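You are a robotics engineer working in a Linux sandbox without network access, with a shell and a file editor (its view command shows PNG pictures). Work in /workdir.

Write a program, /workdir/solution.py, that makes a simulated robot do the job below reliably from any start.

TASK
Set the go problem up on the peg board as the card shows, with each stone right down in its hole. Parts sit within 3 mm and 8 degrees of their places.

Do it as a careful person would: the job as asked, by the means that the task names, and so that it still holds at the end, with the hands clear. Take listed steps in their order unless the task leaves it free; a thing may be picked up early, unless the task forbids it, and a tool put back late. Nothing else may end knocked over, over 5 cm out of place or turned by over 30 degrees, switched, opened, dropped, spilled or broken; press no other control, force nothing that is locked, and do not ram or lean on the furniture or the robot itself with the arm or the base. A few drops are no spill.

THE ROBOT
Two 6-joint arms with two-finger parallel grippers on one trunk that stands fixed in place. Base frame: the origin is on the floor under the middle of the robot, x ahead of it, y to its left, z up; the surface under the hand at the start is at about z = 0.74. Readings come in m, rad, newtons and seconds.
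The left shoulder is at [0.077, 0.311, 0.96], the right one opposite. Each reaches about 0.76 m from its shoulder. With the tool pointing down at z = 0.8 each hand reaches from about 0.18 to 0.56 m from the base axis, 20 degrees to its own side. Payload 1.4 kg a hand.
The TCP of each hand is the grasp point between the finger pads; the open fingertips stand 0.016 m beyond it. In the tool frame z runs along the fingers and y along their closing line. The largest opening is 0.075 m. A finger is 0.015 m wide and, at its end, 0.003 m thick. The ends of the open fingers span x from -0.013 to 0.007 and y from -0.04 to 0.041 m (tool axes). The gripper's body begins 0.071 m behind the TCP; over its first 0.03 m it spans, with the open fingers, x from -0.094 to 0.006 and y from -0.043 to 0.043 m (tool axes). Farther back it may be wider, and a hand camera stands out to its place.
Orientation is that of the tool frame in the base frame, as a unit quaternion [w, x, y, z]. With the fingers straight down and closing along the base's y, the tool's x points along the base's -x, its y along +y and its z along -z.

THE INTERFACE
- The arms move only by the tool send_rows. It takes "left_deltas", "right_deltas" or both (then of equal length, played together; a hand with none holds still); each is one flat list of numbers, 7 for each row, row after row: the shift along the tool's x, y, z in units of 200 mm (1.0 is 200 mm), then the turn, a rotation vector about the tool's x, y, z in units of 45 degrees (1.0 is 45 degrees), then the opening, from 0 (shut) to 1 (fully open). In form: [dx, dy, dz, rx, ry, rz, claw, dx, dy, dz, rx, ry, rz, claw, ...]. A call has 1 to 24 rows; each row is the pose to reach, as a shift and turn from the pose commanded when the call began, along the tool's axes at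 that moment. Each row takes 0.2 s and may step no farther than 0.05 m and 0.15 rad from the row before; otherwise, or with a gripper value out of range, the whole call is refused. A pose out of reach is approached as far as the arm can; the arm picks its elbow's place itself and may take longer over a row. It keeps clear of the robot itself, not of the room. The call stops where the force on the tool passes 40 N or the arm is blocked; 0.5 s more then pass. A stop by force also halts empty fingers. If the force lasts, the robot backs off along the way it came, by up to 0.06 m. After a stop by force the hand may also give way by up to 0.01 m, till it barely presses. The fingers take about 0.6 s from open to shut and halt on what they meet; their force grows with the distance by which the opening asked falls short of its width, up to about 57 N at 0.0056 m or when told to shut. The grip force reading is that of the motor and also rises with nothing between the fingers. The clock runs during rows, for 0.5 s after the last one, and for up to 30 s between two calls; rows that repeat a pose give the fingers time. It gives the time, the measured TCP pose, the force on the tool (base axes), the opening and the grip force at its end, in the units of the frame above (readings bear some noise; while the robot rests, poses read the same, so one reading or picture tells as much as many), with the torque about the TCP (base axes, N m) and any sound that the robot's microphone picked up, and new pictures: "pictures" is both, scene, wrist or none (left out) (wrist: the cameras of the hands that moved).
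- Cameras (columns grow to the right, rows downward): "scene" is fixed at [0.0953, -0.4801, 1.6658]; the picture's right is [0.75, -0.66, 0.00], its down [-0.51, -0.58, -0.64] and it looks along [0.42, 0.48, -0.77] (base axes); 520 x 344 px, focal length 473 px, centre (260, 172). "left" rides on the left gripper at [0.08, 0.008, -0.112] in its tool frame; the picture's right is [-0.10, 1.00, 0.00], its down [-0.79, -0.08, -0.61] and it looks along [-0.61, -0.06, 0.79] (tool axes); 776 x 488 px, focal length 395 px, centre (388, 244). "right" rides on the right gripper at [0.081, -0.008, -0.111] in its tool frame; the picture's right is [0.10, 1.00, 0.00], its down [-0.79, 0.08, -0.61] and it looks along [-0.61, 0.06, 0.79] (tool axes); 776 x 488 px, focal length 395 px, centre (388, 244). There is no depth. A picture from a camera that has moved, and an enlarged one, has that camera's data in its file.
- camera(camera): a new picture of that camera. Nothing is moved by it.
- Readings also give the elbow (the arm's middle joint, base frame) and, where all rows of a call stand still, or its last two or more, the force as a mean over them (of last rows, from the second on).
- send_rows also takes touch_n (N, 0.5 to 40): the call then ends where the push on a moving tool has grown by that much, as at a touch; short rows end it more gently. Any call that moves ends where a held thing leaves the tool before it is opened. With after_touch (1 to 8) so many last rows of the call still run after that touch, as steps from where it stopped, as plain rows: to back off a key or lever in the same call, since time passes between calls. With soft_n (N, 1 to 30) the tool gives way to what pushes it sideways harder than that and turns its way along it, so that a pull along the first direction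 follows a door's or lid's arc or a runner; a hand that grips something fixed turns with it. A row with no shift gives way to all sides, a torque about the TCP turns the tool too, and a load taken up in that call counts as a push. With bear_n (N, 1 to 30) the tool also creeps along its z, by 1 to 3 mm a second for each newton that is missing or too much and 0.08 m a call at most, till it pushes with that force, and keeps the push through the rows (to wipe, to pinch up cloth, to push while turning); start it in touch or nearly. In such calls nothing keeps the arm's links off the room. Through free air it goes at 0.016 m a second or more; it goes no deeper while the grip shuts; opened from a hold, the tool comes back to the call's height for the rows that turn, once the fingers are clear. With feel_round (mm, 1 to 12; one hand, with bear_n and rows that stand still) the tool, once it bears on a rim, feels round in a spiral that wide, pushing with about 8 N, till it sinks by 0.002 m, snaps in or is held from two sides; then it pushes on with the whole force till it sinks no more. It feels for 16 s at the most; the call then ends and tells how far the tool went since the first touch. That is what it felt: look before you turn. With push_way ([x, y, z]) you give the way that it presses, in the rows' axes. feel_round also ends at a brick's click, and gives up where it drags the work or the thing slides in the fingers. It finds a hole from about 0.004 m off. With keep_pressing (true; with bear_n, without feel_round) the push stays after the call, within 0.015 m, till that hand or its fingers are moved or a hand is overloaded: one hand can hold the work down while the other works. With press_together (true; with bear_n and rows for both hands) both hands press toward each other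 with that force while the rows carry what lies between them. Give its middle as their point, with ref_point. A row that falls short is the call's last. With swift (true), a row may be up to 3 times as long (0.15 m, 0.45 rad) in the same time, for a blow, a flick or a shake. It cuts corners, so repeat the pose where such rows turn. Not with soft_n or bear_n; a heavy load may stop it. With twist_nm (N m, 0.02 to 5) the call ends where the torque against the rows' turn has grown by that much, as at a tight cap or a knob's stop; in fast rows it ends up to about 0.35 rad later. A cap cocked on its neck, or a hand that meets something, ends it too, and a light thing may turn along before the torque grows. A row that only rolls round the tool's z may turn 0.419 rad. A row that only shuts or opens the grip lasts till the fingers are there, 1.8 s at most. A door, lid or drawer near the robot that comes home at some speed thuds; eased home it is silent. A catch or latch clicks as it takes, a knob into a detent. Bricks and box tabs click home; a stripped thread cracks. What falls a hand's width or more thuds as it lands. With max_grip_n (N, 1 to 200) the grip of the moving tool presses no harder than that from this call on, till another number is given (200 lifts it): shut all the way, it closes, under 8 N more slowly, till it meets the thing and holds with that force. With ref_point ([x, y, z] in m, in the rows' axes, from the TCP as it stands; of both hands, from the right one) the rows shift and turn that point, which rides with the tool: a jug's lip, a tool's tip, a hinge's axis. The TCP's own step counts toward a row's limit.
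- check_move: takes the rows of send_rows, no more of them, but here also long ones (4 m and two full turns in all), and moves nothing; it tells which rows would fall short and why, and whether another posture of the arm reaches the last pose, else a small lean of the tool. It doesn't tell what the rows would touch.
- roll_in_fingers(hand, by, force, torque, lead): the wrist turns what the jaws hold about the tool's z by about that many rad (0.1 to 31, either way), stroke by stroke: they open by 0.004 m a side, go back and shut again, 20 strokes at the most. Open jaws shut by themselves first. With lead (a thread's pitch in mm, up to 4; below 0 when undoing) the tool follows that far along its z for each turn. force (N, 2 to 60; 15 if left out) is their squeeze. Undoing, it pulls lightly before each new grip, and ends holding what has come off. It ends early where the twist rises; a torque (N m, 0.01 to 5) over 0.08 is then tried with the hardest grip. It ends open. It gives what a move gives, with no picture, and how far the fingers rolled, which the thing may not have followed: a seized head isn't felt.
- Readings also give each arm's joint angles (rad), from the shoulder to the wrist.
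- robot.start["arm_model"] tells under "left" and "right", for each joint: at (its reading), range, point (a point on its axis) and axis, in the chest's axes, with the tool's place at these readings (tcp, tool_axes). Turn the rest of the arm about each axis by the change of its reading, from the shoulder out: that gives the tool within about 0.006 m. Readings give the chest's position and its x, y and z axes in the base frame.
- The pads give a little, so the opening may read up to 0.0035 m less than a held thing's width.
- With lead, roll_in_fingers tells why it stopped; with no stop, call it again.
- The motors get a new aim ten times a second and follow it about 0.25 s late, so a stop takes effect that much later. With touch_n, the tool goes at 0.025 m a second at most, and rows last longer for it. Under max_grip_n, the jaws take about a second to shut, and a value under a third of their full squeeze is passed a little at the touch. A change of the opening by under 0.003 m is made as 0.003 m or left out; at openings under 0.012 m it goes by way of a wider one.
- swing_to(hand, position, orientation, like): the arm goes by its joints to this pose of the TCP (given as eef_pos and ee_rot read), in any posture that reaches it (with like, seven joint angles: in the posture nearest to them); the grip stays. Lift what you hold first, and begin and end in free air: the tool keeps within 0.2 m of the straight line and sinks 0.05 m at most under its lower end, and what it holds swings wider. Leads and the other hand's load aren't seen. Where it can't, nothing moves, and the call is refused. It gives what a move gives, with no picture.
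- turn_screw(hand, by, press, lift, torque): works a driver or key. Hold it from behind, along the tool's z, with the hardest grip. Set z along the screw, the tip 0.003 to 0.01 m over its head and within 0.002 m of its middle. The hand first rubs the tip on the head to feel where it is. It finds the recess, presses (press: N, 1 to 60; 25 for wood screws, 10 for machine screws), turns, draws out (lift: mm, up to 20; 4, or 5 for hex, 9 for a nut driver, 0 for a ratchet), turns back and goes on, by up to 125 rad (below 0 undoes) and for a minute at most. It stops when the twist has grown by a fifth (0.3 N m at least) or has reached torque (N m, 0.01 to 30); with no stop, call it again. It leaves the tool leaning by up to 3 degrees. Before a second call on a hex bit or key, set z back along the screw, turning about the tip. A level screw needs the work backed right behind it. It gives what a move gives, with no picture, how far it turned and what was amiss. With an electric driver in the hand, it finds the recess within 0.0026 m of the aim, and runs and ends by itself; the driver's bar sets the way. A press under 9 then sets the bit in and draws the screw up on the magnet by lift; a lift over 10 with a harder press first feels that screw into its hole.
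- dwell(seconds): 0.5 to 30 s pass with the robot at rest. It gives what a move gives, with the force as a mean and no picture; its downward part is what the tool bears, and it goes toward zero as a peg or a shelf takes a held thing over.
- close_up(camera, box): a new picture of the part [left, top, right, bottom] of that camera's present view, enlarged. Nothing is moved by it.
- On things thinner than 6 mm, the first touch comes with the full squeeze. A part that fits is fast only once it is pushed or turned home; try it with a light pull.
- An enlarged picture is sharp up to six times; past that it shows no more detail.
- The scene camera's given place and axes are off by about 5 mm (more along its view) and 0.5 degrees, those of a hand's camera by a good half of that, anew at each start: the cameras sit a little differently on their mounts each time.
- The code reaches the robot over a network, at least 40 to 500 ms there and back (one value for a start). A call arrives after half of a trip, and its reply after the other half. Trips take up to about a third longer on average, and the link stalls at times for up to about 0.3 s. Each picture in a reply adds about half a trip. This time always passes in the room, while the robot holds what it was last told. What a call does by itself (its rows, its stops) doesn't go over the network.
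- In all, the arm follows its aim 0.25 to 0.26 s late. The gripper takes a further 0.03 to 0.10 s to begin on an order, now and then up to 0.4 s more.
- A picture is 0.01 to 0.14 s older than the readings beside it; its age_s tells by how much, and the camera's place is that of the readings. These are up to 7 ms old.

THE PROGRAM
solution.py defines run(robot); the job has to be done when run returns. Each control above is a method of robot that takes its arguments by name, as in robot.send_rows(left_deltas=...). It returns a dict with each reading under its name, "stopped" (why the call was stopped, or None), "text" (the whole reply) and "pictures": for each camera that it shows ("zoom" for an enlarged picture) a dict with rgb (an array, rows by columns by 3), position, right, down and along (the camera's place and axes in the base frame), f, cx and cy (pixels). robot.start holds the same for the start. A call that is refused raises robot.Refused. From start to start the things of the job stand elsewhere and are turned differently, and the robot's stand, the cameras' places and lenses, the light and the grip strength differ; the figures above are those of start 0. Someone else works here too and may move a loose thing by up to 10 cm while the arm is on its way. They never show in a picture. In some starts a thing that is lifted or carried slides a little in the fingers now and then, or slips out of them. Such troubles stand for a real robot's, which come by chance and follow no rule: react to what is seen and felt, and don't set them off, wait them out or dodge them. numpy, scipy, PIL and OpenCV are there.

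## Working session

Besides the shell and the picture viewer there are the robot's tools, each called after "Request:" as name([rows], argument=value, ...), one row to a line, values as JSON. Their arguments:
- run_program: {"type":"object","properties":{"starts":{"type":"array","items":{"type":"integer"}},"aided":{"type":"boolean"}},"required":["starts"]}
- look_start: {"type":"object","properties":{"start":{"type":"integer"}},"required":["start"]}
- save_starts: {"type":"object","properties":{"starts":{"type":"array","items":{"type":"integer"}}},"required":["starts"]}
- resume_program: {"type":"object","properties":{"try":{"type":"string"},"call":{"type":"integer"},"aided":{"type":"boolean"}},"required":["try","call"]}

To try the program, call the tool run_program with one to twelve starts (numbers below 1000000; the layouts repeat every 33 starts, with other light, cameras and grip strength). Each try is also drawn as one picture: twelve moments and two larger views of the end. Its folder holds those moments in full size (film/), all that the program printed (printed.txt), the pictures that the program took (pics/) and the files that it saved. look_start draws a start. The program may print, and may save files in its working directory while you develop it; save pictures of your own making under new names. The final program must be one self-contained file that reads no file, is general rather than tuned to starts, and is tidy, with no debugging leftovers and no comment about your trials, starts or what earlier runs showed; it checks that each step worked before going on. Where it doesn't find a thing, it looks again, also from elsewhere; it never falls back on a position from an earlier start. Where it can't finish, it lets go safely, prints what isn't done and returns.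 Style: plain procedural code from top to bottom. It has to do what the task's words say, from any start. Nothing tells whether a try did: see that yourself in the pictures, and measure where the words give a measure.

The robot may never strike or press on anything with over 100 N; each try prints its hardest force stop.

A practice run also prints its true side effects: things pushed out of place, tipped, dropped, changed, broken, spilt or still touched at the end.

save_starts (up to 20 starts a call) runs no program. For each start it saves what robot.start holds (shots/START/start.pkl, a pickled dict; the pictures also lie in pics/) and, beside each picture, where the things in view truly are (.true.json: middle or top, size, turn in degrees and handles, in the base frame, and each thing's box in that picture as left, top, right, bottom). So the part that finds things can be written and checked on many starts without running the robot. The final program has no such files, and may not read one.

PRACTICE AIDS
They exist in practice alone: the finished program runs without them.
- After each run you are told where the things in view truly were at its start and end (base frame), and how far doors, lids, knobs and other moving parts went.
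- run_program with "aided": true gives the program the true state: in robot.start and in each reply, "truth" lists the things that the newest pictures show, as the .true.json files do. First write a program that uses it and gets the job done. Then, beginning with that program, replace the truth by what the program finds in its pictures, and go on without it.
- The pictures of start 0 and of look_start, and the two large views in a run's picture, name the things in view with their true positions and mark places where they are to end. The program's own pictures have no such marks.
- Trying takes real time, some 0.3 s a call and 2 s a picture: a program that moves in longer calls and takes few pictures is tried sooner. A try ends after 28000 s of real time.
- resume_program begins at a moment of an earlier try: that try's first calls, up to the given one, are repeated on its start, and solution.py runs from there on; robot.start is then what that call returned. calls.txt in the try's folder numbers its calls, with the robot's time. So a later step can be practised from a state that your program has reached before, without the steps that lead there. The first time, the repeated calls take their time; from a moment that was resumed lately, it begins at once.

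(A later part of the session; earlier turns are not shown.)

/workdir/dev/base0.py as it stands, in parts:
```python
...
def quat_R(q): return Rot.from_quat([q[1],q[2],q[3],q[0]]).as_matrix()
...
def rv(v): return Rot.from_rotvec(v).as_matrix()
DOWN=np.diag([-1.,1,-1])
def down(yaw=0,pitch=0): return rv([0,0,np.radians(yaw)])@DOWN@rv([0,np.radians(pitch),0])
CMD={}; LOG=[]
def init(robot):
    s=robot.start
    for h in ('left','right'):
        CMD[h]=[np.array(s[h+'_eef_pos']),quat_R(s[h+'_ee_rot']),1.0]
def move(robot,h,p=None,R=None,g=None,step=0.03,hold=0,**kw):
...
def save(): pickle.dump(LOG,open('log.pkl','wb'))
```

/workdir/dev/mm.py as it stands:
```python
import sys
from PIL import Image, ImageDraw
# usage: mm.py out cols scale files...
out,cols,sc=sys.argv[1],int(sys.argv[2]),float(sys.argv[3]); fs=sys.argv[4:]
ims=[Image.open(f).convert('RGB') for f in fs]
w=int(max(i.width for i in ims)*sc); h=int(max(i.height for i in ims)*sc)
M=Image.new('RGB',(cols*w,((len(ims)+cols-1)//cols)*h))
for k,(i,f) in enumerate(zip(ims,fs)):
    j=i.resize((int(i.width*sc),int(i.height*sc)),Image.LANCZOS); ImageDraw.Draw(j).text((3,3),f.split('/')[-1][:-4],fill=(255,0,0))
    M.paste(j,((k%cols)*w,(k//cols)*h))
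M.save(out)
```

```bash
cd /workdir; cat > dev/kin0.py <<'E'
L1,L2,L3,ELB=0.264,0.2523,0.0739,0.2402
WT=np.array([-0.0442,0,-0.1663])
BASE={'left':np.array([0.06,0.3,0.96]),'right':np.array([0.06,-0.3,0.96])}
LO=np.array([-2.5,-1.53,0.035,-1.536,-1.536,-2.06]); HI=np.array([2.5,2.06,3.05,1.536,1.536,2.06])
def ik(h,p,R):
    W=p+R@WT-BASE[h]; psi=np.arctan2(W[1],W[0])
    M=rv([0,0,-psi])@R@DOWN
    pitch=np.arctan2(M[0,2],M[2,2]); side=-np.arcsin(np.clip(M[1,2],-1,1)); roll=np.arctan2(M[1,0],M[1,1])
    r=np.hypot(W[0],W[1])-0.02+L3*np.sin(pitch); z=W[2]+L3*np.cos(pitch)
    c=(r*r+z*z-L1**2-L2**2)/(2*L1*L2)
    e=np.arccos(np.clip(c,-1,1)); q2=np.arctan2(r,z)-np.arctan2(L2*np.sin(e),L1+L2*np.cos(e))
    q4=e+ELB; q=np.array([psi,q2,q4,np.pi+pitch-q2-q4,side,roll])
    m=min((q-LO).min(),(HI-q).min(),e-0.1 if c<1 else -c)
    return q,m
def fk(h,q):
    Z=rv([0,0,q[0]]); a=q[1]+q[2]-ELB; s=q[1]+q[2]+q[3]
    W=BASE[h]+Z@np.array([0.02+L1*np.sin(q[1])+L2*np.sin(a)+L3*np.sin(s),0,L1*np.cos(q[1])+L2*np.cos(a)+L3*np.cos(s)])
    R=Z@rv([0,s-np.pi,0])@rv([q[4],0,0])@rv([0,0,q[5]])@DOWN
    return W-R@WT,R
E
cat > /tmp/t.py <<'E'
exec(open('dev/base0.py').read()); exec(open('dev/kin0.py').read())
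np.set_printoptions(precision=3,suppress=True,linewidth=160)
L=pickle.load(open('runs/004_start0/log.pkl','rb'))
for r in L:
    if 'cmd' in r:
        h=r['cmd'][0]; q,m=ik(h,np.array(r[h+'_eef_pos']),quat_R(r[h+'_ee_rot'])); print(q,round(m,3),r[h+'_joint angles'],fk(h,q)[0]-r[h+'_eef_pos'])
# reach table: max radial distance of TCP from the shoulder axis at z=0.775 for tilt and roll
for yaw in (0,45,90,115):
  out=[]
  for tilt in (15,0,-10,-20,-30,-40,-50):
    R=rv([0,np.radians(tilt),0])@down(yaw)
    ok=[x for x in np.arange(0.1,0.8,0.005) if ik('left',np.array([0.06+x,0.3,0.775]),R)[1]>0.03]
    out.append((tilt,round(float(min(ok)),3),round(float(max(ok)),3)) if ok else None)
  print(yaw,out)
E
python3 /tmp/t.py
cat dev/base0.py dev/kin0.py > solution.py; cat >> solution.py <<'E'
def run(robot):
    init(robot); rng=np.random.default_rng(0)
    B=np.array([t['centre'] for t in robot.start['truth'] if t['name']=='go board'][0])
    for h in ('right','left'):
        home=list(CMD[h]); poses=[]
        while len(poses)<22:
            p=np.array([rng.uniform(0.33,0.56),B[1]+rng.uniform(-0.22,0.22),rng.uniform(0.82,0.95)])
            if abs(p[1]-BASE[h][1])>0.36: continue
            R=down(rng.uniform(-120,120),rng.uniform(-40,20))@rv([rng.normal()*0.15,0,0])
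            q,m=ik(h,p,R)
            if m<0.1: continue
            if (p+R@[-0.1,0,-0.07])[0]>B[0]+0.12 or (p+R@[0.1,0,-0.11])[0]>B[0]+0.12 or (p+R@[-0.1,0,-0.07])[2]<0.82: continue
            c=p+R@[0.08,0,-0.11]; d=R@[-0.45,0,0.89]; hit=c+d*(0.76-c[2])/d[2]
            if d[2]>-0.4 or np.abs(hit[:2]-B[:2]).max()>0.11: continue
            poses.append((q,p,R))
        poses.sort(key=lambda a:a[0][5])
        for q,p,R in poses:
            qa=ik(h,*CMD[h][:2])[0]
            while np.abs(q[5]-qa[5])>1.2:
                qa=(q+qa)/2; move(robot,h,*fk(h,qa))
            move(robot,h,p,R,0.3,pictures='wrist')
        move(robot,h,*fk(h,(q+ik(h,*home[:2])[0])/2)); move(robot,h,home[0],home[1])
    save()
E
```

```text
[ 0.048  0.728  1.267  1.145 -0.    -0.046] 0.391 [0.049, 0.728, 0.0, 1.267, 1.145, 1.571, 0.045] [-0.  0.  0.]
[-0.045  0.777  1.478  0.882 -0.002  0.039] 0.654 [-0.045, 0.777, 0.0, 1.477, 0.885, 1.573, -0.04] [0. 0. 0.]
[-0.061  0.224  2.362 -0.048  0.025  0.051] 0.688 [-0.061, 0.223, 0.0, 2.363, -0.051, 1.545, -0.052] [0. 0. 0.]
[ 0.46   0.984  0.844  1.309 -0.003 -0.454] 0.227 [0.461, 0.983, 0.0, 0.846, 1.307, 1.573, 0.456] [0. 0. 0.]
[ 0.514  1.124  0.813  1.201 -0.002 -0.51 ] 0.335 [0.515, 1.124, 0.0, 0.813, 1.201, 1.573, 0.51] [ 0. -0.  0.]
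[ 0.514  1.158  0.429  1.551 -0.002 -0.512] -0.015 [0.515, 1.155, 0.0, 0.433, 1.548, 1.574, 0.513] [-0. -0.  0.]
[-0.164  0.517  1.556  0.906 -0.762 -1.337] 0.63 [0.162, 0.518, 0.0, 1.553, 0.909, 0.806, -1.339] [ 0. -0. -0.]
[ 0.535  1.163  0.42   1.544 -0.002 -0.276] -0.008 [0.534, 1.166, 0.0, 0.412, 1.55, 1.573, 0.276] [-0.  0.  0.]
0 [(15, 0.1, 0.42), (0, 0.1, 0.485), (-10, 0.1, 0.525), (-20, 0.14, 0.57), (-30, 0.185, 0.615), (-40, 0.235, 0.655), (-50, 0.27, 0.69)]
45 [(15, 0.1, 0.435), (0, 0.1, 0.5), (-10, 0.1, 0.54), (-20, 0.15, 0.58), (-30, 0.195, 0.625), (-40, 0.24, 0.66), (-50, 0.275, 0.695)]
90 [(15, 0.1, 0.46), (0, 0.1, 0.53), (-10, 0.13, 0.57), (-20, 0.18, 0.61), (-30, 0.225, 0.65), (-40, 0.265, 0.685), (-50, 0.29, 0.715)]
115 [(15, 0.1, 0.475), (0, 0.11, 0.545), (-10, 0.155, 0.59), (-20, 0.2, 0.63), (-30, 0.245, 0.665), (-40, 0.28, 0.7), (-50, 0.3, 0.725)]
```

Request:
run_program(starts=[0,6,20], aided=true)

```text
start 0: the program ran to its end; ended at 94 s after 49 calls; force stops 0; side effects: none; picture: runs/005_start0/film.png
truly, at the start (base frame, m): go board middle [0.524, -0.03, 0.75], turned -92.0 degrees; black go stone middle [0.491, 0.263, 0.762], turned 101.0 degrees; black go stone middle [0.5, 0.22, 0.762], turned 101.0 degrees; black go stone middle [0.534, 0.271, 0.762], turned 101.0 degrees; black go stone middle [0.543, 0.228, 0.762], turned 101.0 degrees; black go stone middle [0.578, 0.28, 0.762], turned 101.0 degrees; black go stone middle [0.586, 0.237, 0.762], turned 101.0 degrees; white go stone middle [0.455, -0.229, 0.762], turned 90.0 degrees; white go stone middle [0.499, -0.229, 0.762], turned 90.0 degrees; white go stone middle [0.499, -0.273, 0.762], turned 90.0 degrees; white go stone middle [0.543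, -0.229, 0.762], turned 90.0 degrees; white go stone middle [0.543, -0.273, 0.762], turned 90.0 degrees; white go stone middle [0.587, -0.23, 0.762], turned 90.0 degrees; white stone rack middle [0.521, -0.251, 0.75], turned -90.0 degrees; black stone rack middle [0.56, 0.254, 0.75], turned -79.0 degrees
truly, at the end (base frame, m): go board middle [0.524, -0.03, 0.75], turned -92.0 degrees; black go stone middle [0.491, 0.263, 0.762], turned 101.0 degrees; black go stone middle [0.5, 0.22, 0.762], turned 101.0 degrees; black go stone middle [0.534, 0.271, 0.762], turned 101.0 degrees; black go stone middle [0.543, 0.228, 0.762], turned 101.0 degrees; black go stone middle [0.578, 0.28, 0.762], turned 101.0 degrees; black go stone middle [0.586, 0.237, 0.762], turned 101.0 degrees; white go stone middle [0.455, -0.229, 0.762], turned 90.0 degrees; white go stone middle [0.435, -0.325, 0.752], turned -104.0 degrees; white go stone middle [0.499, -0.229, 0.762], turned 90.0 degrees; white go stone middle [0.499, -0.273, 0.762], turned 90.0 degrees; white go stone middle [0.543, -0.229, 0.762], turned 90.0 degrees; white go stone middle [0.543, -0.273, 0.762], turned 90.0 degrees; white go stone middle [0.587, -0.23, 0.762], turned 90.0 degrees; white stone rack middle [0.521, -0.251, 0.75], turned -90.0 degrees; black stone rack middle [0.56, 0.254, 0.75], turned -79.0 degrees
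g [-0.2  0.  -0.4] F [1.3, 0.2, 0.4] op 0.023 0.1 None
t=58.8 left cmd [ 0.4991 -0.0348  0.8348] err mm [0.5 2.7 1.1] deg [ 0.1 -0.3 -0.1] F [-6.1, 3.7, 0.5] op 0.023 0.0 None
t=60.4 left cmd [0.3977 0.0095 0.8658] err mm [-2.4  0.9 -1.1] deg [-0.3 -0.  -0.2] F [3.4, -2.5, -1.0] op 0.023 0.1 None
t=62.5 left cmd [0.4066 0.1589 0.8622] err mm [-0.2 -1.  -1.7] deg [ 0.5 -0.   0. ] F [2.9, -1.0, -0.5] op 0.023 0.1 None
t=63.9 left cmd [0.4142 0.128  0.8809] err mm [ 0.3 -0.6  0.3] deg [-0.1 -0.5 -0.2] F [-3.8, 0.7, 0.1] op 0.023 0.1 None
t=65.4 left cmd [0.4618 0.0965 0.8291] err mm [-1.6  0.9  0.9] deg [-0.3 -0.  -0.1] F [-4.4, 1.1, 0.6] op 0.023 0.2 None
t=67.2 left cmd [ 0.5102 -0.0384  0.8455] err mm [-3.6  1.8  1.3] deg [ 0.1  0.2 -0.1] F [-4.5, 3.6, 0.5] op 0.023 0.1 None
t=68.6 left cmd [ 0.4213 -0.03    0.8524] err mm [ 0.   0.3 -0.5] deg [ 0.   0.4 -0.4] F [4.5, -2.6, -1.7] op 0.023 0.1 None
t=70.6 left cmd [0.4194 0.0727 0.9418] err mm [0.3 0.5 0.3] deg [-0.3 -0.  -0.3] F [-4.3, 2.9, -2.3] op 0.023 0.0 None
t=72.2 left cmd [0.4276 0.0398 0.8891] err mm [ 0.4 -1.1  2.2] deg [-0.2 -0.1 -0.3] F [-4.6, 2.8, 0.6] op 0.023 0.2 None
t=73.7 left cmd [0.3801 0.042  0.8473] err mm [-1.3  1.1 -2.5] deg [ 0.1  0.5 -0.3] F [3.6, -2.9, -1.5] op 0.023 0.1 None
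t=75.4 left cmd [0.4865 0.0161 0.8786] err mm [ 1.3 -1.4 -0.1] deg [ 0.3 -0.6 -0.3] F [-5.6, 4.6, -0.6] op 0.023 0.0 None
t=77.2 left cmd [ 0.398  -0.0548  0.8384] err mm [ 0.3 -0.2  0.4] deg [-0.2 -0.4 -0.1] F [-2.5, 2.6, -0.1] op 0.023 0.2 None
t=79.2 left cmd [0.488  0.0458 0.9126] err mm [ 1.2 -0.7 -2.3] deg [-0.  -0.1 -0.3] F [-4.0, 2.3, -1.2] op 0.023 0.0 None
t=80.6 left cmd [ 0.4445 -0.0312  0.9266] err mm [-0.9  2.3 -3.9] deg [ 0.1  0.5 -0.1] F [6.1, -4.7, 1.4] op 0.023 0.0 None
t=82.0 left cmd [ 0.4011 -0.0442  0.8671] err mm [-2.   0.6 -1. ] deg [ 0.2  0.3 -0.4] F [2.8, -3.8, -0.3] op 0.023 0.0 None
t=84.9 left cmd [0.4095 0.0544 0.9485] err mm [ 0.2  0.5 -0. ] deg [ 0.2 -0.3 -0.3] F [4.7, -1.1, 1.3] op 0.023 0.0 None
t=86.7 left cmd [ 0.3588 -0.048   0.9215] err mm [-0.5 -2.3  0.9] deg [-0.3  0.  -0.3] F [-2.3, 4.0, -1.6] op 0.023 0.1 None
t=88.1 left cmd [ 0.3768 -0.0479  0.8519] err mm [1.  0.4 1.2] deg [-0.2  0.2 -0.3] F [-3.6, 4.9, 0.0] op 0.023 0.1 None
t=91.2 left cmd [0.4088 0.2532 0.9268] err mm [ 0.1 -0.3  0.4] deg [ 0.4 -0.3  0. ] F [-4.9, 0.7, -0.6] op 0.023 0.1 None
t=93.7 left cmd [0.264  0.4592 0.9596] err mm [-1.7 -1.9  3. ] deg [0.2 0.2 0.1] F [-2.4, -0.7, -1.2] op 0.023 0.1 None

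start 6: the program ran to its end; ended at 84 s after 50 calls; force stops 0; side effects: none; picture: runs/005_start6/film.png
truly, at the start (base frame, m): go board middle [0.522, -0.008, 0.75], turned -92.0 degrees; black go stone middle [0.461, 0.248, 0.762], turned 86.0 degrees; black go stone middle [0.458, 0.204, 0.762], turned 86.0 degrees; black go stone middle [0.505, 0.245, 0.762], turned 86.0 degrees; black go stone middle [0.502, 0.201, 0.762], turned 86.0 degrees; black go stone middle [0.549, 0.242, 0.762], turned 86.0 degrees; black go stone middle [0.546, 0.198, 0.762], turned 86.0 degrees; white go stone middle [0.456, -0.228, 0.762], turned 93.0 degrees; white go stone middle [0.468, -0.305, 0.752], turned -112.0 degrees; white go stone middle [0.5, -0.226, 0.762], turned 93.0 degrees; white go stone middle [0.502, -0.27, 0.762], turned 93.0 degrees; white go stone middle [0.544, -0.224, 0.762], turned 93.0 degrees; white go stone middle [0.556, -0.323, 0.752], turned 180.0 degrees; white go stone middle [0.588, -0.222, 0.762], turned 93.0 degrees; white stone rack middle [0.523, -0.247, 0.75], turned -87.0 degrees; black stone rack middle [0.526, 0.222, 0.75], turned -94.0 degrees
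truly, at the end (base frame, m): go board middle [0.522, -0.008, 0.75], turned -92.0 degrees; black go stone middle [0.461, 0.248, 0.762], turned 86.0 degrees; black go stone middle [0.458, 0.204, 0.762], turned 86.0 degrees; black go stone middle [0.505, 0.245, 0.762], turned 86.0 degrees; black go stone middle [0.502, 0.201, 0.762], turned 86.0 degrees; black go stone middle [0.549, 0.242, 0.762], turned 86.0 degrees; black go stone middle [0.546, 0.198, 0.762], turned 86.0 degrees; white go stone middle [0.456, -0.228, 0.762], turned 93.0 degrees; white go stone middle [0.468, -0.305, 0.752], turned -112.0 degrees; white go stone middle [0.5, -0.226, 0.762], turned 93.0 degrees; white go stone middle [0.502, -0.27, 0.762], turned 93.0 degrees; white go stone middle [0.544, -0.224, 0.762], turned 93.0 degrees; white go stone middle [0.556, -0.323, 0.752], turned 180.0 degrees; white go stone middle [0.588, -0.222, 0.762], turned 93.0 degrees; white stone rack middle [0.523, -0.247, 0.75], turned -87.0 degrees; black stone rack middle [0.526, 0.222, 0.75], turned -94.0 degrees
.8, 4.1, -2.1] op 0.0227 0.1 None
t=53.1 left cmd [ 0.4991 -0.0128  0.8348] err mm [1.5 1.4 2.9] deg [ 0.3 -0.4 -0. ] F [-7.2, 4.2, -0.8] op 0.0227 0.1 None
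t=54.6 left cmd [0.3977 0.0315 0.8658] err mm [-0.2 -1.9 -0.1] deg [ 0.1  0.2 -0.2] F [3.1, -2.4, -0.7] op 0.0227 0.1 None
t=56.5 left cmd [0.4066 0.1809 0.8622] err mm [-0.3  1.1 -1.5] deg [ 0.4 -0.1 -0.2] F [3.8, -1.3, -0.2] op 0.0227 0.1 None
t=57.7 left cmd [0.4618 0.1185 0.8291] err mm [-0.2 -1.4 -0. ] deg [-0.3 -0.3 -0.1] F [-4.2, 2.0, -0.2] op 0.0227 0.1 None
t=59.7 left cmd [ 0.432  -0.0372  0.824 ] err mm [-0.7 -2.7 -0.7] deg [-0.4  0.1  0. ] F [-4.3, 5.1, 0.3] op 0.0227 0.1 None
t=61.6 left cmd [ 0.5102 -0.0164  0.8455] err mm [-0.7  0.7 -2.1] deg [0.6 0.1 0.1] F [4.2, -3.7, 0.2] op 0.0227 0.1 None
t=62.9 left cmd [ 0.4213 -0.008   0.8524] err mm [-1.4 -2.3 -2.6] deg [ 0.3  0.3 -0.2] F [4.4, -3.1, -0.5] op 0.0227 0.0 None
t=64.5 left cmd [0.4194 0.0947 0.9418] err mm [ 1.  -2.2 -0.1] deg [-0.1 -0.2 -0.5] F [-4.9, 2.1, -1.1] op 0.0227 0.1 None
t=65.8 left cmd [0.4276 0.0618 0.8891] err mm [-1.   0.3  2.3] deg [-0.2  0.3 -0.2] F [-0.1, 0.0, 0.9] op 0.0227 0.1 None
t=67.1 left cmd [0.3801 0.064  0.8473] err mm [-1.3  0.9  1.5] deg [ 0.2  0.7 -0.2] F [3.5, -1.8, -0.8] op 0.0227 0.0 None
t=68.6 left cmd [0.4865 0.0381 0.8786] err mm [1.1 1.4 0.4] deg [ 0.3 -0.5 -0.2] F [-4.4, 3.0, -1.3] op 0.0227 0.1 None
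t=70.3 left cmd [ 0.398  -0.0328  0.8384] err mm [1.2 1.3 0.8] deg [-0.  -0.6 -0.1] F [-5.1, 4.6, -0.9] op 0.0227 0.1 None
t=71.7 left cmd [ 0.4445 -0.0092  0.9266] err mm [-1.7  1.3 -3.3] deg [ 0.2  0.5 -0.3] F [4.4, -4.8, 1.3] op 0.0227 0.1 None
t=73.0 left cmd [ 0.4011 -0.0222  0.8671] err mm [-1.1  1.4 -1.7] deg [ 0.3  0.6 -0.4] F [1.2, -2.3, -0.3] op 0.0227 0.0 None
t=74.7 left cmd [0.4067 0.0731 0.8968] err mm [ 0.1  1.3 -2.3] deg [ 0.4 -0.2 -0.2] F [0.7, -1.1, -1.1] op 0.0227 0.1 None
t=76.2 left cmd [0.4095 0.0764 0.9485] err mm [0.5 1.8 0.6] deg [ 0.5 -0.4 -0.2] F [-4.8, 2.4, -0.7] op 0.0227 0.1 None
t=77.9 left cmd [ 0.3588 -0.026   0.9215] err mm [-0.3 -0.2  0.5] deg [-0.1  0.2 -0.3] F [-0.2, 1.5, 0.8] op 0.0227 0.0 None
t=79.2 left cmd [ 0.3768 -0.0259  0.8519] err mm [-1.2 -0.8  0.9] deg [-0.1  0.1 -0.3] F [-3.6, 5.6, -0.4] op 0.0227 0.1 None
t=81.8 left cmd [0.3994 0.2591 0.9229] err mm [1.3 0.7 0.1] deg [ 0.4 -0.4  0.2] F [-3.9, -0.2, -0.3] op 0.0227 0.0 None
t=84.3 left cmd [0.2663 0.4577 0.96  ] err mm [ 0.   0.  -0.6] deg [ 0.3 -0.   0.3] F [-2.4, -1.2, -1.8] op 0.0227 0.0 None

start 20: the program ran to its end; ended at 91 s after 49 calls; force stops 0; side effects: none; picture: runs/005_start20/film.png
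truly, at the start (base frame, m): go board middle [0.484, -0.071, 0.75], turned -87.0 degrees; black go stone middle [0.423, 0.229, 0.762], turned 91.0 degrees; black go stone middle [0.424, 0.185, 0.762], turned 91.0 degrees; black go stone middle [0.467, 0.229, 0.762], turned 91.0 degrees; black go stone middle [0.468, 0.185, 0.762], turned 91.0 degrees; black go stone middle [0.511, 0.23, 0.762], turned 91.0 degrees; black go stone middle [0.517, 0.094, 0.749], turned -165.0 degrees; white go stone middle [0.444, -0.282, 0.762], turned 89.0 degrees; white go stone middle [0.443, -0.326, 0.762], turned 89.0 degrees; white go stone middle [0.488, -0.283, 0.762], turned 89.0 degrees; white go stone middle [0.487, -0.327, 0.762], turned 89.0 degrees; white go stone middle [0.532, -0.283, 0.762], turned 89.0 degrees; white go stone middle [0.531, -0.327, 0.762], turned 89.0 degrees; white go stone middle [0.576, -0.284, 0.762], turned 89.0 degrees; black stone rack middle [0.49, 0.208, 0.75], turned -89.0 degrees; white stone rack middle [0.51, -0.305, 0.75], turned -91.0 degrees
truly, at the end (base frame, m): go board middle [0.484, -0.071, 0.75], turned -87.0 degrees; black go stone middle [0.423, 0.229, 0.762], turned 91.0 degrees; black go stone middle [0.424, 0.185, 0.762], turned 91.0 degrees; black go stone middle [0.467, 0.229, 0.762], turned 91.0 degrees; black go stone middle [0.468, 0.185, 0.762], turned 91.0 degrees; black go stone middle [0.511, 0.23, 0.762], turned 91.0 degrees; black go stone middle [0.517, 0.094, 0.749], turned -165.0 degrees; white go stone middle [0.444, -0.282, 0.762], turned 89.0 degrees; white go stone middle [0.443, -0.326, 0.762], turned 89.0 degrees; white go stone middle [0.488, -0.283, 0.762], turned 89.0 degrees; white go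 stone middle [0.487, -0.327, 0.762], turned 89.0 degrees; white go stone middle [0.532, -0.283, 0.762], turned 89.0 degrees; white go stone middle [0.531, -0.327, 0.762], turned 89.0 degrees; white go stone middle [0.576, -0.284, 0.762], turned 89.0 degrees; black stone rack middle [0.49, 0.208, 0.75], turned -89.0 degrees; white stone rack middle [0.51, -0.305, 0.75], turned -91.0 degrees
0.0] op 0.0228 0.1 None
t=55.6 left cmd [ 0.3898 -0.0066  0.9173] err mm [0.5 0.1 0.9] deg [ 0.2 -0.3  0.1] F [-3.7, 3.7, -1.8] op 0.0228 0.0 None
t=57.2 left cmd [0.358  0.0387 0.9439] err mm [-0.7 -0.9 -0.3] deg [-0.4  0.1 -0.2] F [-2.6, 3.1, -1.7] op 0.0228 0.0 None
t=59.0 left cmd [ 0.3977 -0.0315  0.8658] err mm [-0.   0.7  0.6] deg [ 0.2 -0.2 -0.2] F [-1.6, 0.9, 1.7] op 0.0228 0.0 None
t=60.4 left cmd [ 0.4369 -0.005   0.864 ] err mm [ 0.4 -0.3 -0.1] deg [-0.1 -0.3 -0.5] F [-5.1, 3.6, -0.9] op 0.0228 0.1 None
t=62.2 left cmd [0.4684 0.083  0.8579] err mm [-1.7 -0.5 -2.5] deg [ 0.7  0.  -0.3] F [4.8, -2.3, -0.6] op 0.0228 0.0 None
t=64.2 left cmd [ 0.3992 -0.0144  0.8527] err mm [-0.5 -1.7 -1.1] deg [-0.5 -0.1 -0.1] F [-5.4, 6.1, -0.6] op 0.0228 0.0 None
t=66.2 left cmd [0.4066 0.1179 0.8622] err mm [-2.  1. -3.] deg [ 0.7  0.1 -0. ] F [2.8, -1.6, -0.1] op 0.0228 0.0 None
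t=67.6 left cmd [0.4618 0.0555 0.8291] err mm [-1.6 -0.8 -0.5] deg [-0.1 -0.3 -0.4] F [-4.7, 2.6, 1.2] op 0.0228 0.0 None
t=69.4 left cmd [ 0.3543 -0.0148  0.8944] err mm [-0.6  3.6 -2.6] deg [ 0.6  0.2 -0.4] F [3.3, -2.8, -0.5] op 0.0228 0.0 None
t=71.4 left cmd [ 0.5057 -0.0484  0.8426] err mm [ 0.6  0.6 -1.1] deg [-0.3 -0.1 -0.4] F [-6.5, 3.3, -1.2] op 0.0228 0.2 None
t=73.4 left cmd [0.4194 0.0317 0.9418] err mm [ 1.6 -2.2 -2.3] deg [-0.2  0.2 -0.6] F [2.3, -2.3, -0.6] op 0.0228 0.2 None
t=75.0 left cmd [ 0.3754 -0.0511  0.8749] err mm [0.1 3.8 2. ] deg [-0.   0.1 -0.5] F [-4.6, 4.4, -0.4] op 0.0228 0.1 None
t=76.4 left cmd [ 0.4276 -0.0012  0.8891] err mm [-0.9  0.5 -3.3] deg [-0.2  0.3 -0.6] F [-1.6, 1.3, -1.2] op 0.0228 0.0 None
t=77.9 left cmd [ 0.4593 -0.0521  0.8936] err mm [ 0.9  2.4 -0.9] deg [ 0.1 -0.1 -0.2] F [-6.4, 6.6, -2.7] op 0.0228 0.0 None
t=79.5 left cmd [0.3801 0.001  0.8473] err mm [-1.4  0.4 -1.7] deg [ 0.3  0.5 -0.2] F [3.7, -4.3, -0.1] op 0.0228 0.1 None
t=81.2 left cmd [ 0.4865 -0.0249  0.8786] err mm [0.1 4.4 1.2] deg [ 0.2 -0.3 -0.3] F [-5.6, 5.6, -0.4] op 0.0228 0.1 None
t=83.4 left cmd [0.4067 0.0101 0.8968] err mm [ 1.2  2.1 -1.8] deg [ 0.7  0.1 -0.3] F [3.3, -3.1, -0.2] op 0.0228 0.0 None
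t=85.2 left cmd [ 0.4873 -0.008   0.8218] err mm [-4.4  0.6  1. ] deg [ 0.3  0.3 -0.3] F [-3.2, 2.2, 0.9] op 0.0228 0.1 None
t=88.0 left cmd [0.4409 0.2628 0.8934] err mm [ 0.4 -3.9 -1.3] deg [-0.   0.2  0.1] F [1.7, 0.1, -2.2] op 0.0228 0.0 None
t=90.5 left cmd [0.2807 0.4383 0.9607] err mm [ 0.4  1.3 -0.5] deg [ 0.2 -0.1  0.5] F [1.4, 0.1, -1.3] op 0.0228 0.1 None
```

```bash
cd /workdir; ls -la --time-style=full-iso runs/005_start*/printed.txt runs/005_start*/solution.py; python3 dev/mm.py v.png 3 0.66 runs/005_start6/pics/00[258]_right.png runs/005_start6/pics/03[036]_left.png runs/005_start20/pics/01[036]_right.png runs/005_start20/pics/04[036]_left.png
```

```text
-rw-r--r-- 1 agent agent 6088 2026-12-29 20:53:10.572979724 +0000 runs/005_start0/printed.txt
-rw-r--r-- 1 agent agent 3841 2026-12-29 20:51:45.508892812 +0000 runs/005_start0/solution.py
-rw-r--r-- 1 agent agent 6110 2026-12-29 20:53:06.381470206 +0000 runs/005_start20/printed.txt
-rw-r--r-- 1 agent agent 3841 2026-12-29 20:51:45.378794759 +0000 runs/005_start20/solution.py
-rw-r--r-- 1 agent agent 6212 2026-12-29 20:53:03.349412667 +0000 runs/005_start6/printed.txt
-rw-r--r-- 1 agent agent 3841 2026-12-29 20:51:45.177368584 +0000 runs/005_start6/solution.py
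```

View /workdir/v.png

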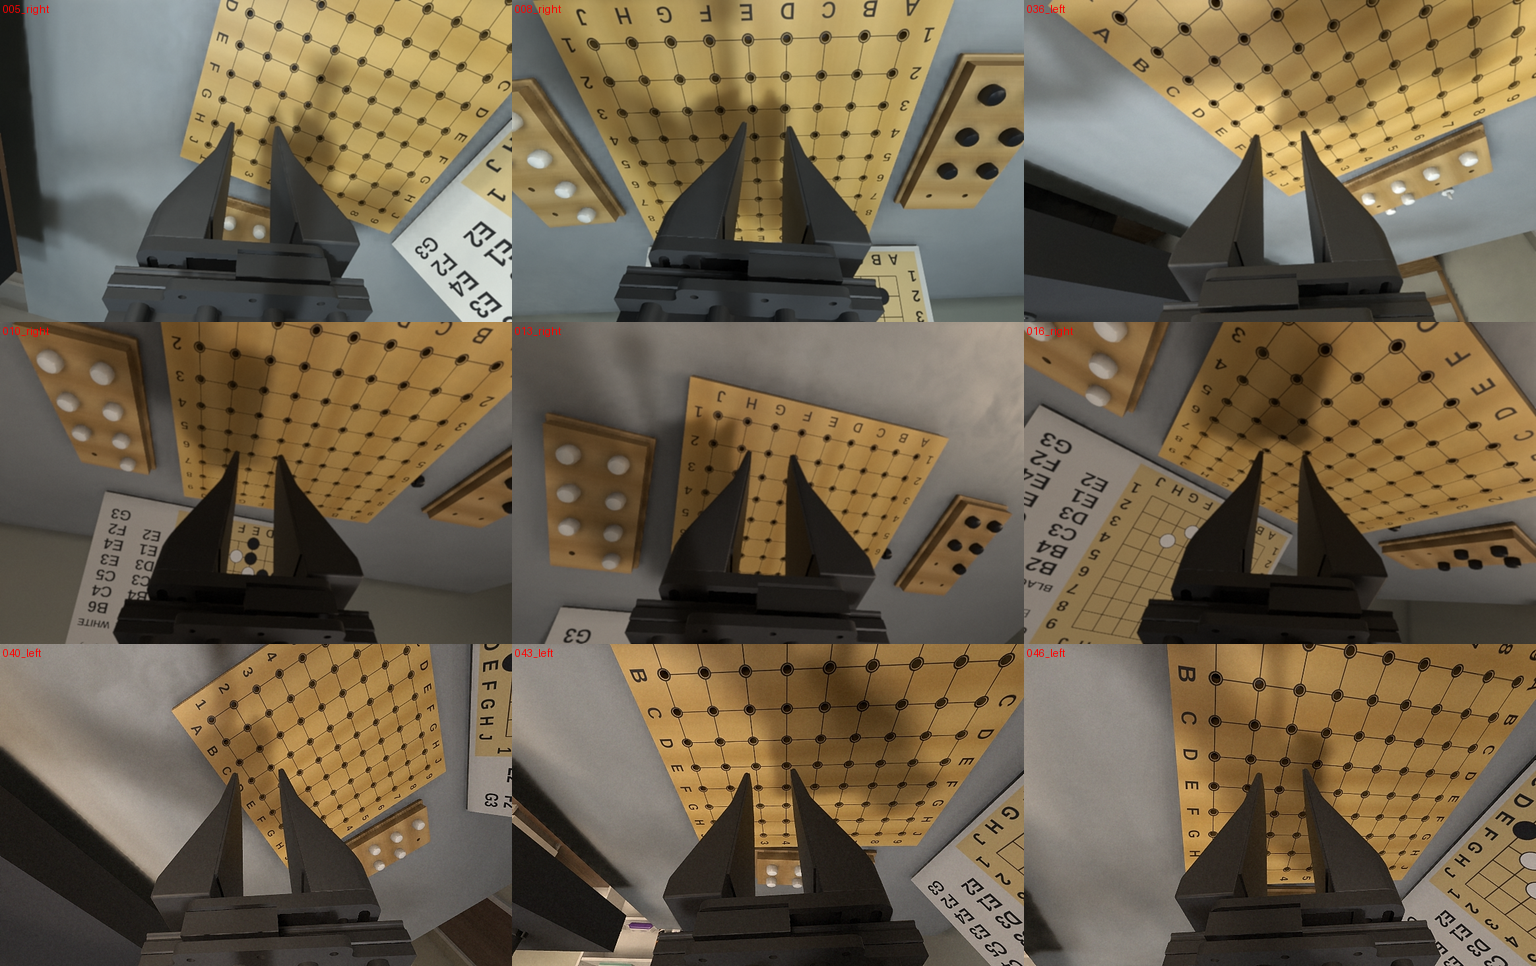

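```bash
cd /workdir; cat > dev/vis0.py <<'E'
import cv2
from scipy.optimize import least_squares
from scipy.spatial import cKDTree
from scipy import ndimage
PITCH=0.03; RING=0.0052
def view_of(pic,pose=None):
    R=np.array([pic['right'],pic['down'],pic['along']]).T; u,_,vt=np.linalg.svd(R)
    p,R=(np.array(pic['position']),u@vt) if pose is None else pose
    rgb=pic['rgb'].astype(np.float32)
    return dict(p=p,R=R,f=pic['f'],c=np.array([pic['cx'],pic['cy']])-0.5,rgb=rgb,lum=np.log(rgb.mean(2)+8))
def project(v,X):
    Y=(X-v['p'])@v['R']; z=np.maximum(Y[...,2:],1e-4)
    return Y[...,:2]/z*v['f']+v['c']
def on_plane(v,uv,z):
    d=np.concatenate([(uv-v['c'])/v['f'],np.ones(uv.shape[:-1]+(1,))],-1)@v['R'].T
    return v['p']+d*((z-v['p'][2])/d[...,2:])
def sample(img,uv,fill=np.nan):
    flat=uv.reshape(-1,2).astype(np.float32); n=len(flat)
    flat=np.concatenate([flat,np.zeros((-n%1024,2),np.float32)]).reshape(-1,1024,2)
    out=cv2.remap(img,flat,None,cv2.INTER_LINEAR,borderMode=cv2.BORDER_CONSTANT,borderValue=(fill,)*3)
    return out.reshape((-1,)+img.shape[2:])[:n].reshape(uv.shape[:-1]+img.shape[2:])
def woodness(rgb): return (rgb[...,0]-rgb[...,2])/(rgb[...,0]+rgb[...,2]+12)
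def dark_spots(v):
    g=np.stack(np.meshgrid(np.arange(0.2,0.85,0.001),np.arange(-0.45,0.45,0.001),[0.76],indexing='ij'),-1)[:,:,0]
    uv=project(v,g); lum=sample(v['lum'],uv); ok=np.isfinite(lum)
    lum=np.where(ok,lum,np.nanmean(lum) if ok.any() else 0).astype(np.float32)
    wood=cv2.blur((sample(woodness(v['rgb']),uv,0)>0.25).astype(np.float32),(21,21))
    resp=cv2.GaussianBlur(lum,(0,0),7)-cv2.GaussianBlur(lum,(0,0),3)
    peak=(resp==cv2.dilate(resp,np.ones((11,11))))&(resp>0.07)&(wood>0.5)&ok
    return g[peak][:,:2],resp[peak]
def lattice(pts,w):
    if len(pts)<6: return None
    tree=cKDTree(pts); best=None
    nodes=np.stack(np.meshgrid(np.arange(-8,9),np.arange(-8,9)),-1).reshape(-1,2).astype(float)
    for s in np.argsort(-w)[:40]:
        if best is not None and s in best[1] : continue
        d,k=tree.query(pts[s]+PITCH*np.array([[0,0],[1,0],[0,1],[1,1]]))
        if d.max()>0.4*PITCH: continue
        ij=np.array([[0,0],[1,0],[0,1],[1,1.]])
        for reach in (1.6,2.6,3.6,5,7,12):
            if len(ij)>=9 and np.ptp(ij,axis=0).min()>=2:
                H=cv2.findHomography(ij,pts[k])[0]
                if H is None: break
            else: H=np.vstack([np.linalg.lstsq(np.c_[ij,np.ones(len(ij))],pts[k],rcond=None)[0].T,[0,0,1]])
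            near=nodes[np.abs(nodes-0.5).max(1)<reach]
            d,k=tree.query(cv2.perspectiveTransform(near[None],H)[0]); ij,k=near[d<0.0035],k[d<0.0035]
            if len(ij)<4: break
        if len(ij)>=8 and (best is None or len(ij)>len(best[0])): best=(ij,k)
    return best
def fit_pose(v,X,uv):
    def moved(x): return dict(v,p=v['p']+x[:3],R=rv(x[3:])@v['R'])
    r=least_squares(lambda x:(project(moved(x),X)-uv).ravel(),np.zeros(6),loss='soft_l1',f_scale=0.3,x_scale=[1,1,1,5,5,5])
    return moved(r.x),np.hypot(*r.fun.reshape(-1,2).T)
def ring_centres(v,X):
    ang=np.radians([a+90*k for k in range(4) for a in (22,37,53,68)]); n=np.c_[np.cos(ang),np.sin(ang),0*ang]
    r=RING+np.arange(-0.002,0.00401,0.0002)
    prof=sample(np.exp(v['lum']),project(v,X[:,None,None]+n[None,:,None]*r[:,None]))
    good=np.isfinite(prof).all((1,2)); prof=np.nan_to_num(prof,nan=1.0)
    out=prof[...,-5:].mean(-1); g=np.maximum(np.diff(prof,axis=-1),0)**2+1e-9
    e=(g*(r[1:]+r[:-1])/2).sum(-1)/g.sum(-1)
    A=np.c_[n[:,:2],np.ones(len(n))]; s=e@np.linalg.pinv(A).T; rms=(e-s@A.T).std(1)
    good&=(rms<0.0004)&(out.min(1)>0.7*out.max(1))&((prof.min(-1)/out).max(1)<0.85)
    return X+np.c_[s[:,:2],0*rms],good,s[:,2]
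def board_pose(v):
    pts,w=dark_spots(v); L=lattice(pts,w)
    if L is None: return None
    ij,k=L; uv=project(v,np.c_[pts[k],np.full(len(k),0.76)])
    o=np.r_[(pts[k]-ij*PITCH).mean(0),0.76]
    b,e=fit_pose(dict(v,p=v['p']-o),np.c_[ij*PITCH,0*k],uv)
    nodes=np.stack(np.meshgrid(np.arange(-9,10),np.arange(-9,10),[0]),-1).reshape(-1,3)*PITCH
    d=nodes-b['p']; nodes=nodes[-d[:,2]/np.linalg.norm(d,axis=1)**2>1.2]
    for _ in range(2):
        Xm,good,rad=ring_centres(b,nodes)
        if good.sum()<6: return None
        b,e=fit_pose(b,nodes[good],project(b,Xm[good]))
    return b,nodes[good],e,rad[good],project(b,Xm[good])
E
cat > /tmp/t.py <<'E'
exec(open('dev/base0.py').read()); exec(open('dev/kin0.py').read()); exec(open('dev/vis0.py').read())
import time
np.set_printoptions(precision=3,suppress=True,linewidth=160)
D={}
for s in (0,6,20):
    L=pickle.load(open(f'runs/005_start{s}/log.pkl','rb')); out=[]; t=time.time()
    for i,r in enumerate(L):
        h=r['cmd'][0]
        if h in r['pictures']:
            v=view_of(r['pictures'][h]); B=board_pose(v)
            if B is None: out.append('X'); continue
            b,X,e,rad,uv=B
            out.append(f'{len(X)}/{np.median(e):.2f}/{e.max():.1f}/{np.median(rad)*1e3:.1f}')
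            D.setdefault((s,h),[]).append(dict(p=b['p'],R=b['R'],X=X,vp=v['p'],vR=v['R'],r={k:r[k] for k in r if k!='pictures'},prev=L[i-1][h+'_joint angles']))
    print(s,time.time()-t,' '.join(out))
pickle.dump(D,open('/tmp/cal.pkl','wb'))
E
python3 /tmp/t.py
```

```text
0 2.9049580097198486 51/0.11/0.3/4.7 45/0.14/0.5/4.7 48/0.12/0.4/4.6 59/0.11/0.3/4.6 46/0.13/0.4/4.6 53/0.16/0.4/4.7 57/0.12/0.3/4.7 49/0.13/0.3/4.7 38/0.17/0.7/4.6 57/0.12/0.4/4.6 45/0.13/0.4/4.6 59/0.14/0.3/4.7 50/0.15/0.4/4.6 52/0.11/0.3/4.7 50/0.15/0.6/4.5 19/0.09/0.2/4.6 39/0.11/0.3/4.6 53/0.11/0.4/4.7 45/0.16/0.3/4.6 38/0.13/0.3/4.5 38/0.08/0.2/4.6 40/0.13/0.4/4.6 49/0.10/0.2/4.8 54/0.07/0.2/4.8 40/0.06/0.2/4.7 54/0.08/0.2/4.7 38/0.10/0.2/4.7 41/0.07/0.2/4.8 22/0.06/0.1/4.9 38/0.07/0.2/4.8 41/0.10/0.2/4.8 40/0.08/0.2/4.8 45/0.08/0.3/4.8 63/0.06/0.2/4.8 61/0.08/0.3/4.8 38/0.08/0.3/4.8 54/0.07/0.2/4.7 50/0.10/0.3/4.7 50/0.07/0.2/4.8 56/0.08/0.2/4.8 45/0.07/0.2/4.7 66/0.06/0.2/4.8 57/0.08/0.3/4.7 49/0.10/0.3/4.7
6 2.788285970687866 36/0.13/0.3/4.7 52/0.08/0.2/4.7 40/0.07/0.3/4.8 43/0.13/0.6/4.7 47/0.09/0.3/4.7 53/0.09/0.2/4.7 44/0.07/0.2/4.7 56/0.09/0.3/4.7 59/0.09/0.2/4.7 55/0.09/0.3/4.6 45/0.11/0.4/4.6 62/0.08/0.2/4.6 44/0.09/0.2/4.7 31/0.09/0.2/4.6 35/0.08/0.2/4.6 58/0.08/0.2/4.6 45/0.10/0.3/4.6 39/0.11/0.3/4.5 56/0.09/0.3/4.6 38/0.08/0.3/4.6 43/0.07/0.2/4.6 24/0.22/0.4/4.5 55/0.12/0.4/4.8 55/0.09/0.3/4.7 50/0.06/0.4/4.7 57/0.08/0.2/4.7 39/0.10/0.3/4.7 45/0.06/0.2/4.8 19/0.06/0.2/4.8 45/0.12/0.5/4.8 43/0.12/0.3/4.7 40/0.11/0.5/4.8 46/0.10/0.3/4.8 67/0.07/0.2/4.7 63/0.08/0.3/4.8 39/0.07/0.2/4.8 56/0.08/0.2/4.8 54/0.12/0.3/4.7 59/0.08/0.2/4.7 44/0.10/0.2/4.8 58/0.09/0.2/4.7 68/0.06/0.2/4.7 57/0.07/0.2/4.7 47/0.14/0.3/4.7
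20 2.5265963077545166 49/0.05/0.4/4.7 36/0.06/0.2/4.7 40/0.11/0.3/4.7 37/0.08/0.2/4.7 45/0.08/0.2/4.7 42/0.10/0.3/4.7 61/0.09/0.3/4.6 49/0.11/0.3/4.7 51/0.08/0.2/4.7 31/0.06/0.2/4.6 61/0.10/0.3/4.6 50/0.11/0.4/4.6 41/0.10/0.3/4.7 64/0.06/0.2/4.6 61/0.07/0.2/4.6 50/0.11/0.3/4.7 42/0.13/0.3/4.6 35/0.07/0.2/4.7 49/0.08/0.2/4.6 49/0.08/0.2/4.6 47/0.06/0.2/4.5 55/0.07/0.1/4.6 56/0.15/0.3/4.7 32/0.15/0.3/4.6 46/0.18/0.6/4.7 42/0.10/0.2/4.8 41/0.10/0.3/4.7 64/0.10/0.3/4.7 43/0.13/0.5/4.7 51/0.19/0.6/4.6 38/0.12/0.7/4.7 47/0.19/0.6/4.5 24/0.12/0.3/4.7 44/0.16/0.6/4.7 59/0.13/0.6/4.7 39/0.15/0.7/4.5 61/0.10/0.3/4.7 59/0.13/0.5/4.7 59/0.12/0.3/4.7 46/0.14/0.5/4.6 46/0.16/0.5/4.6 45/0.12/0.4/4.6 47/0.14/0.4/4.7 27/0.23/0.7/4.4
```

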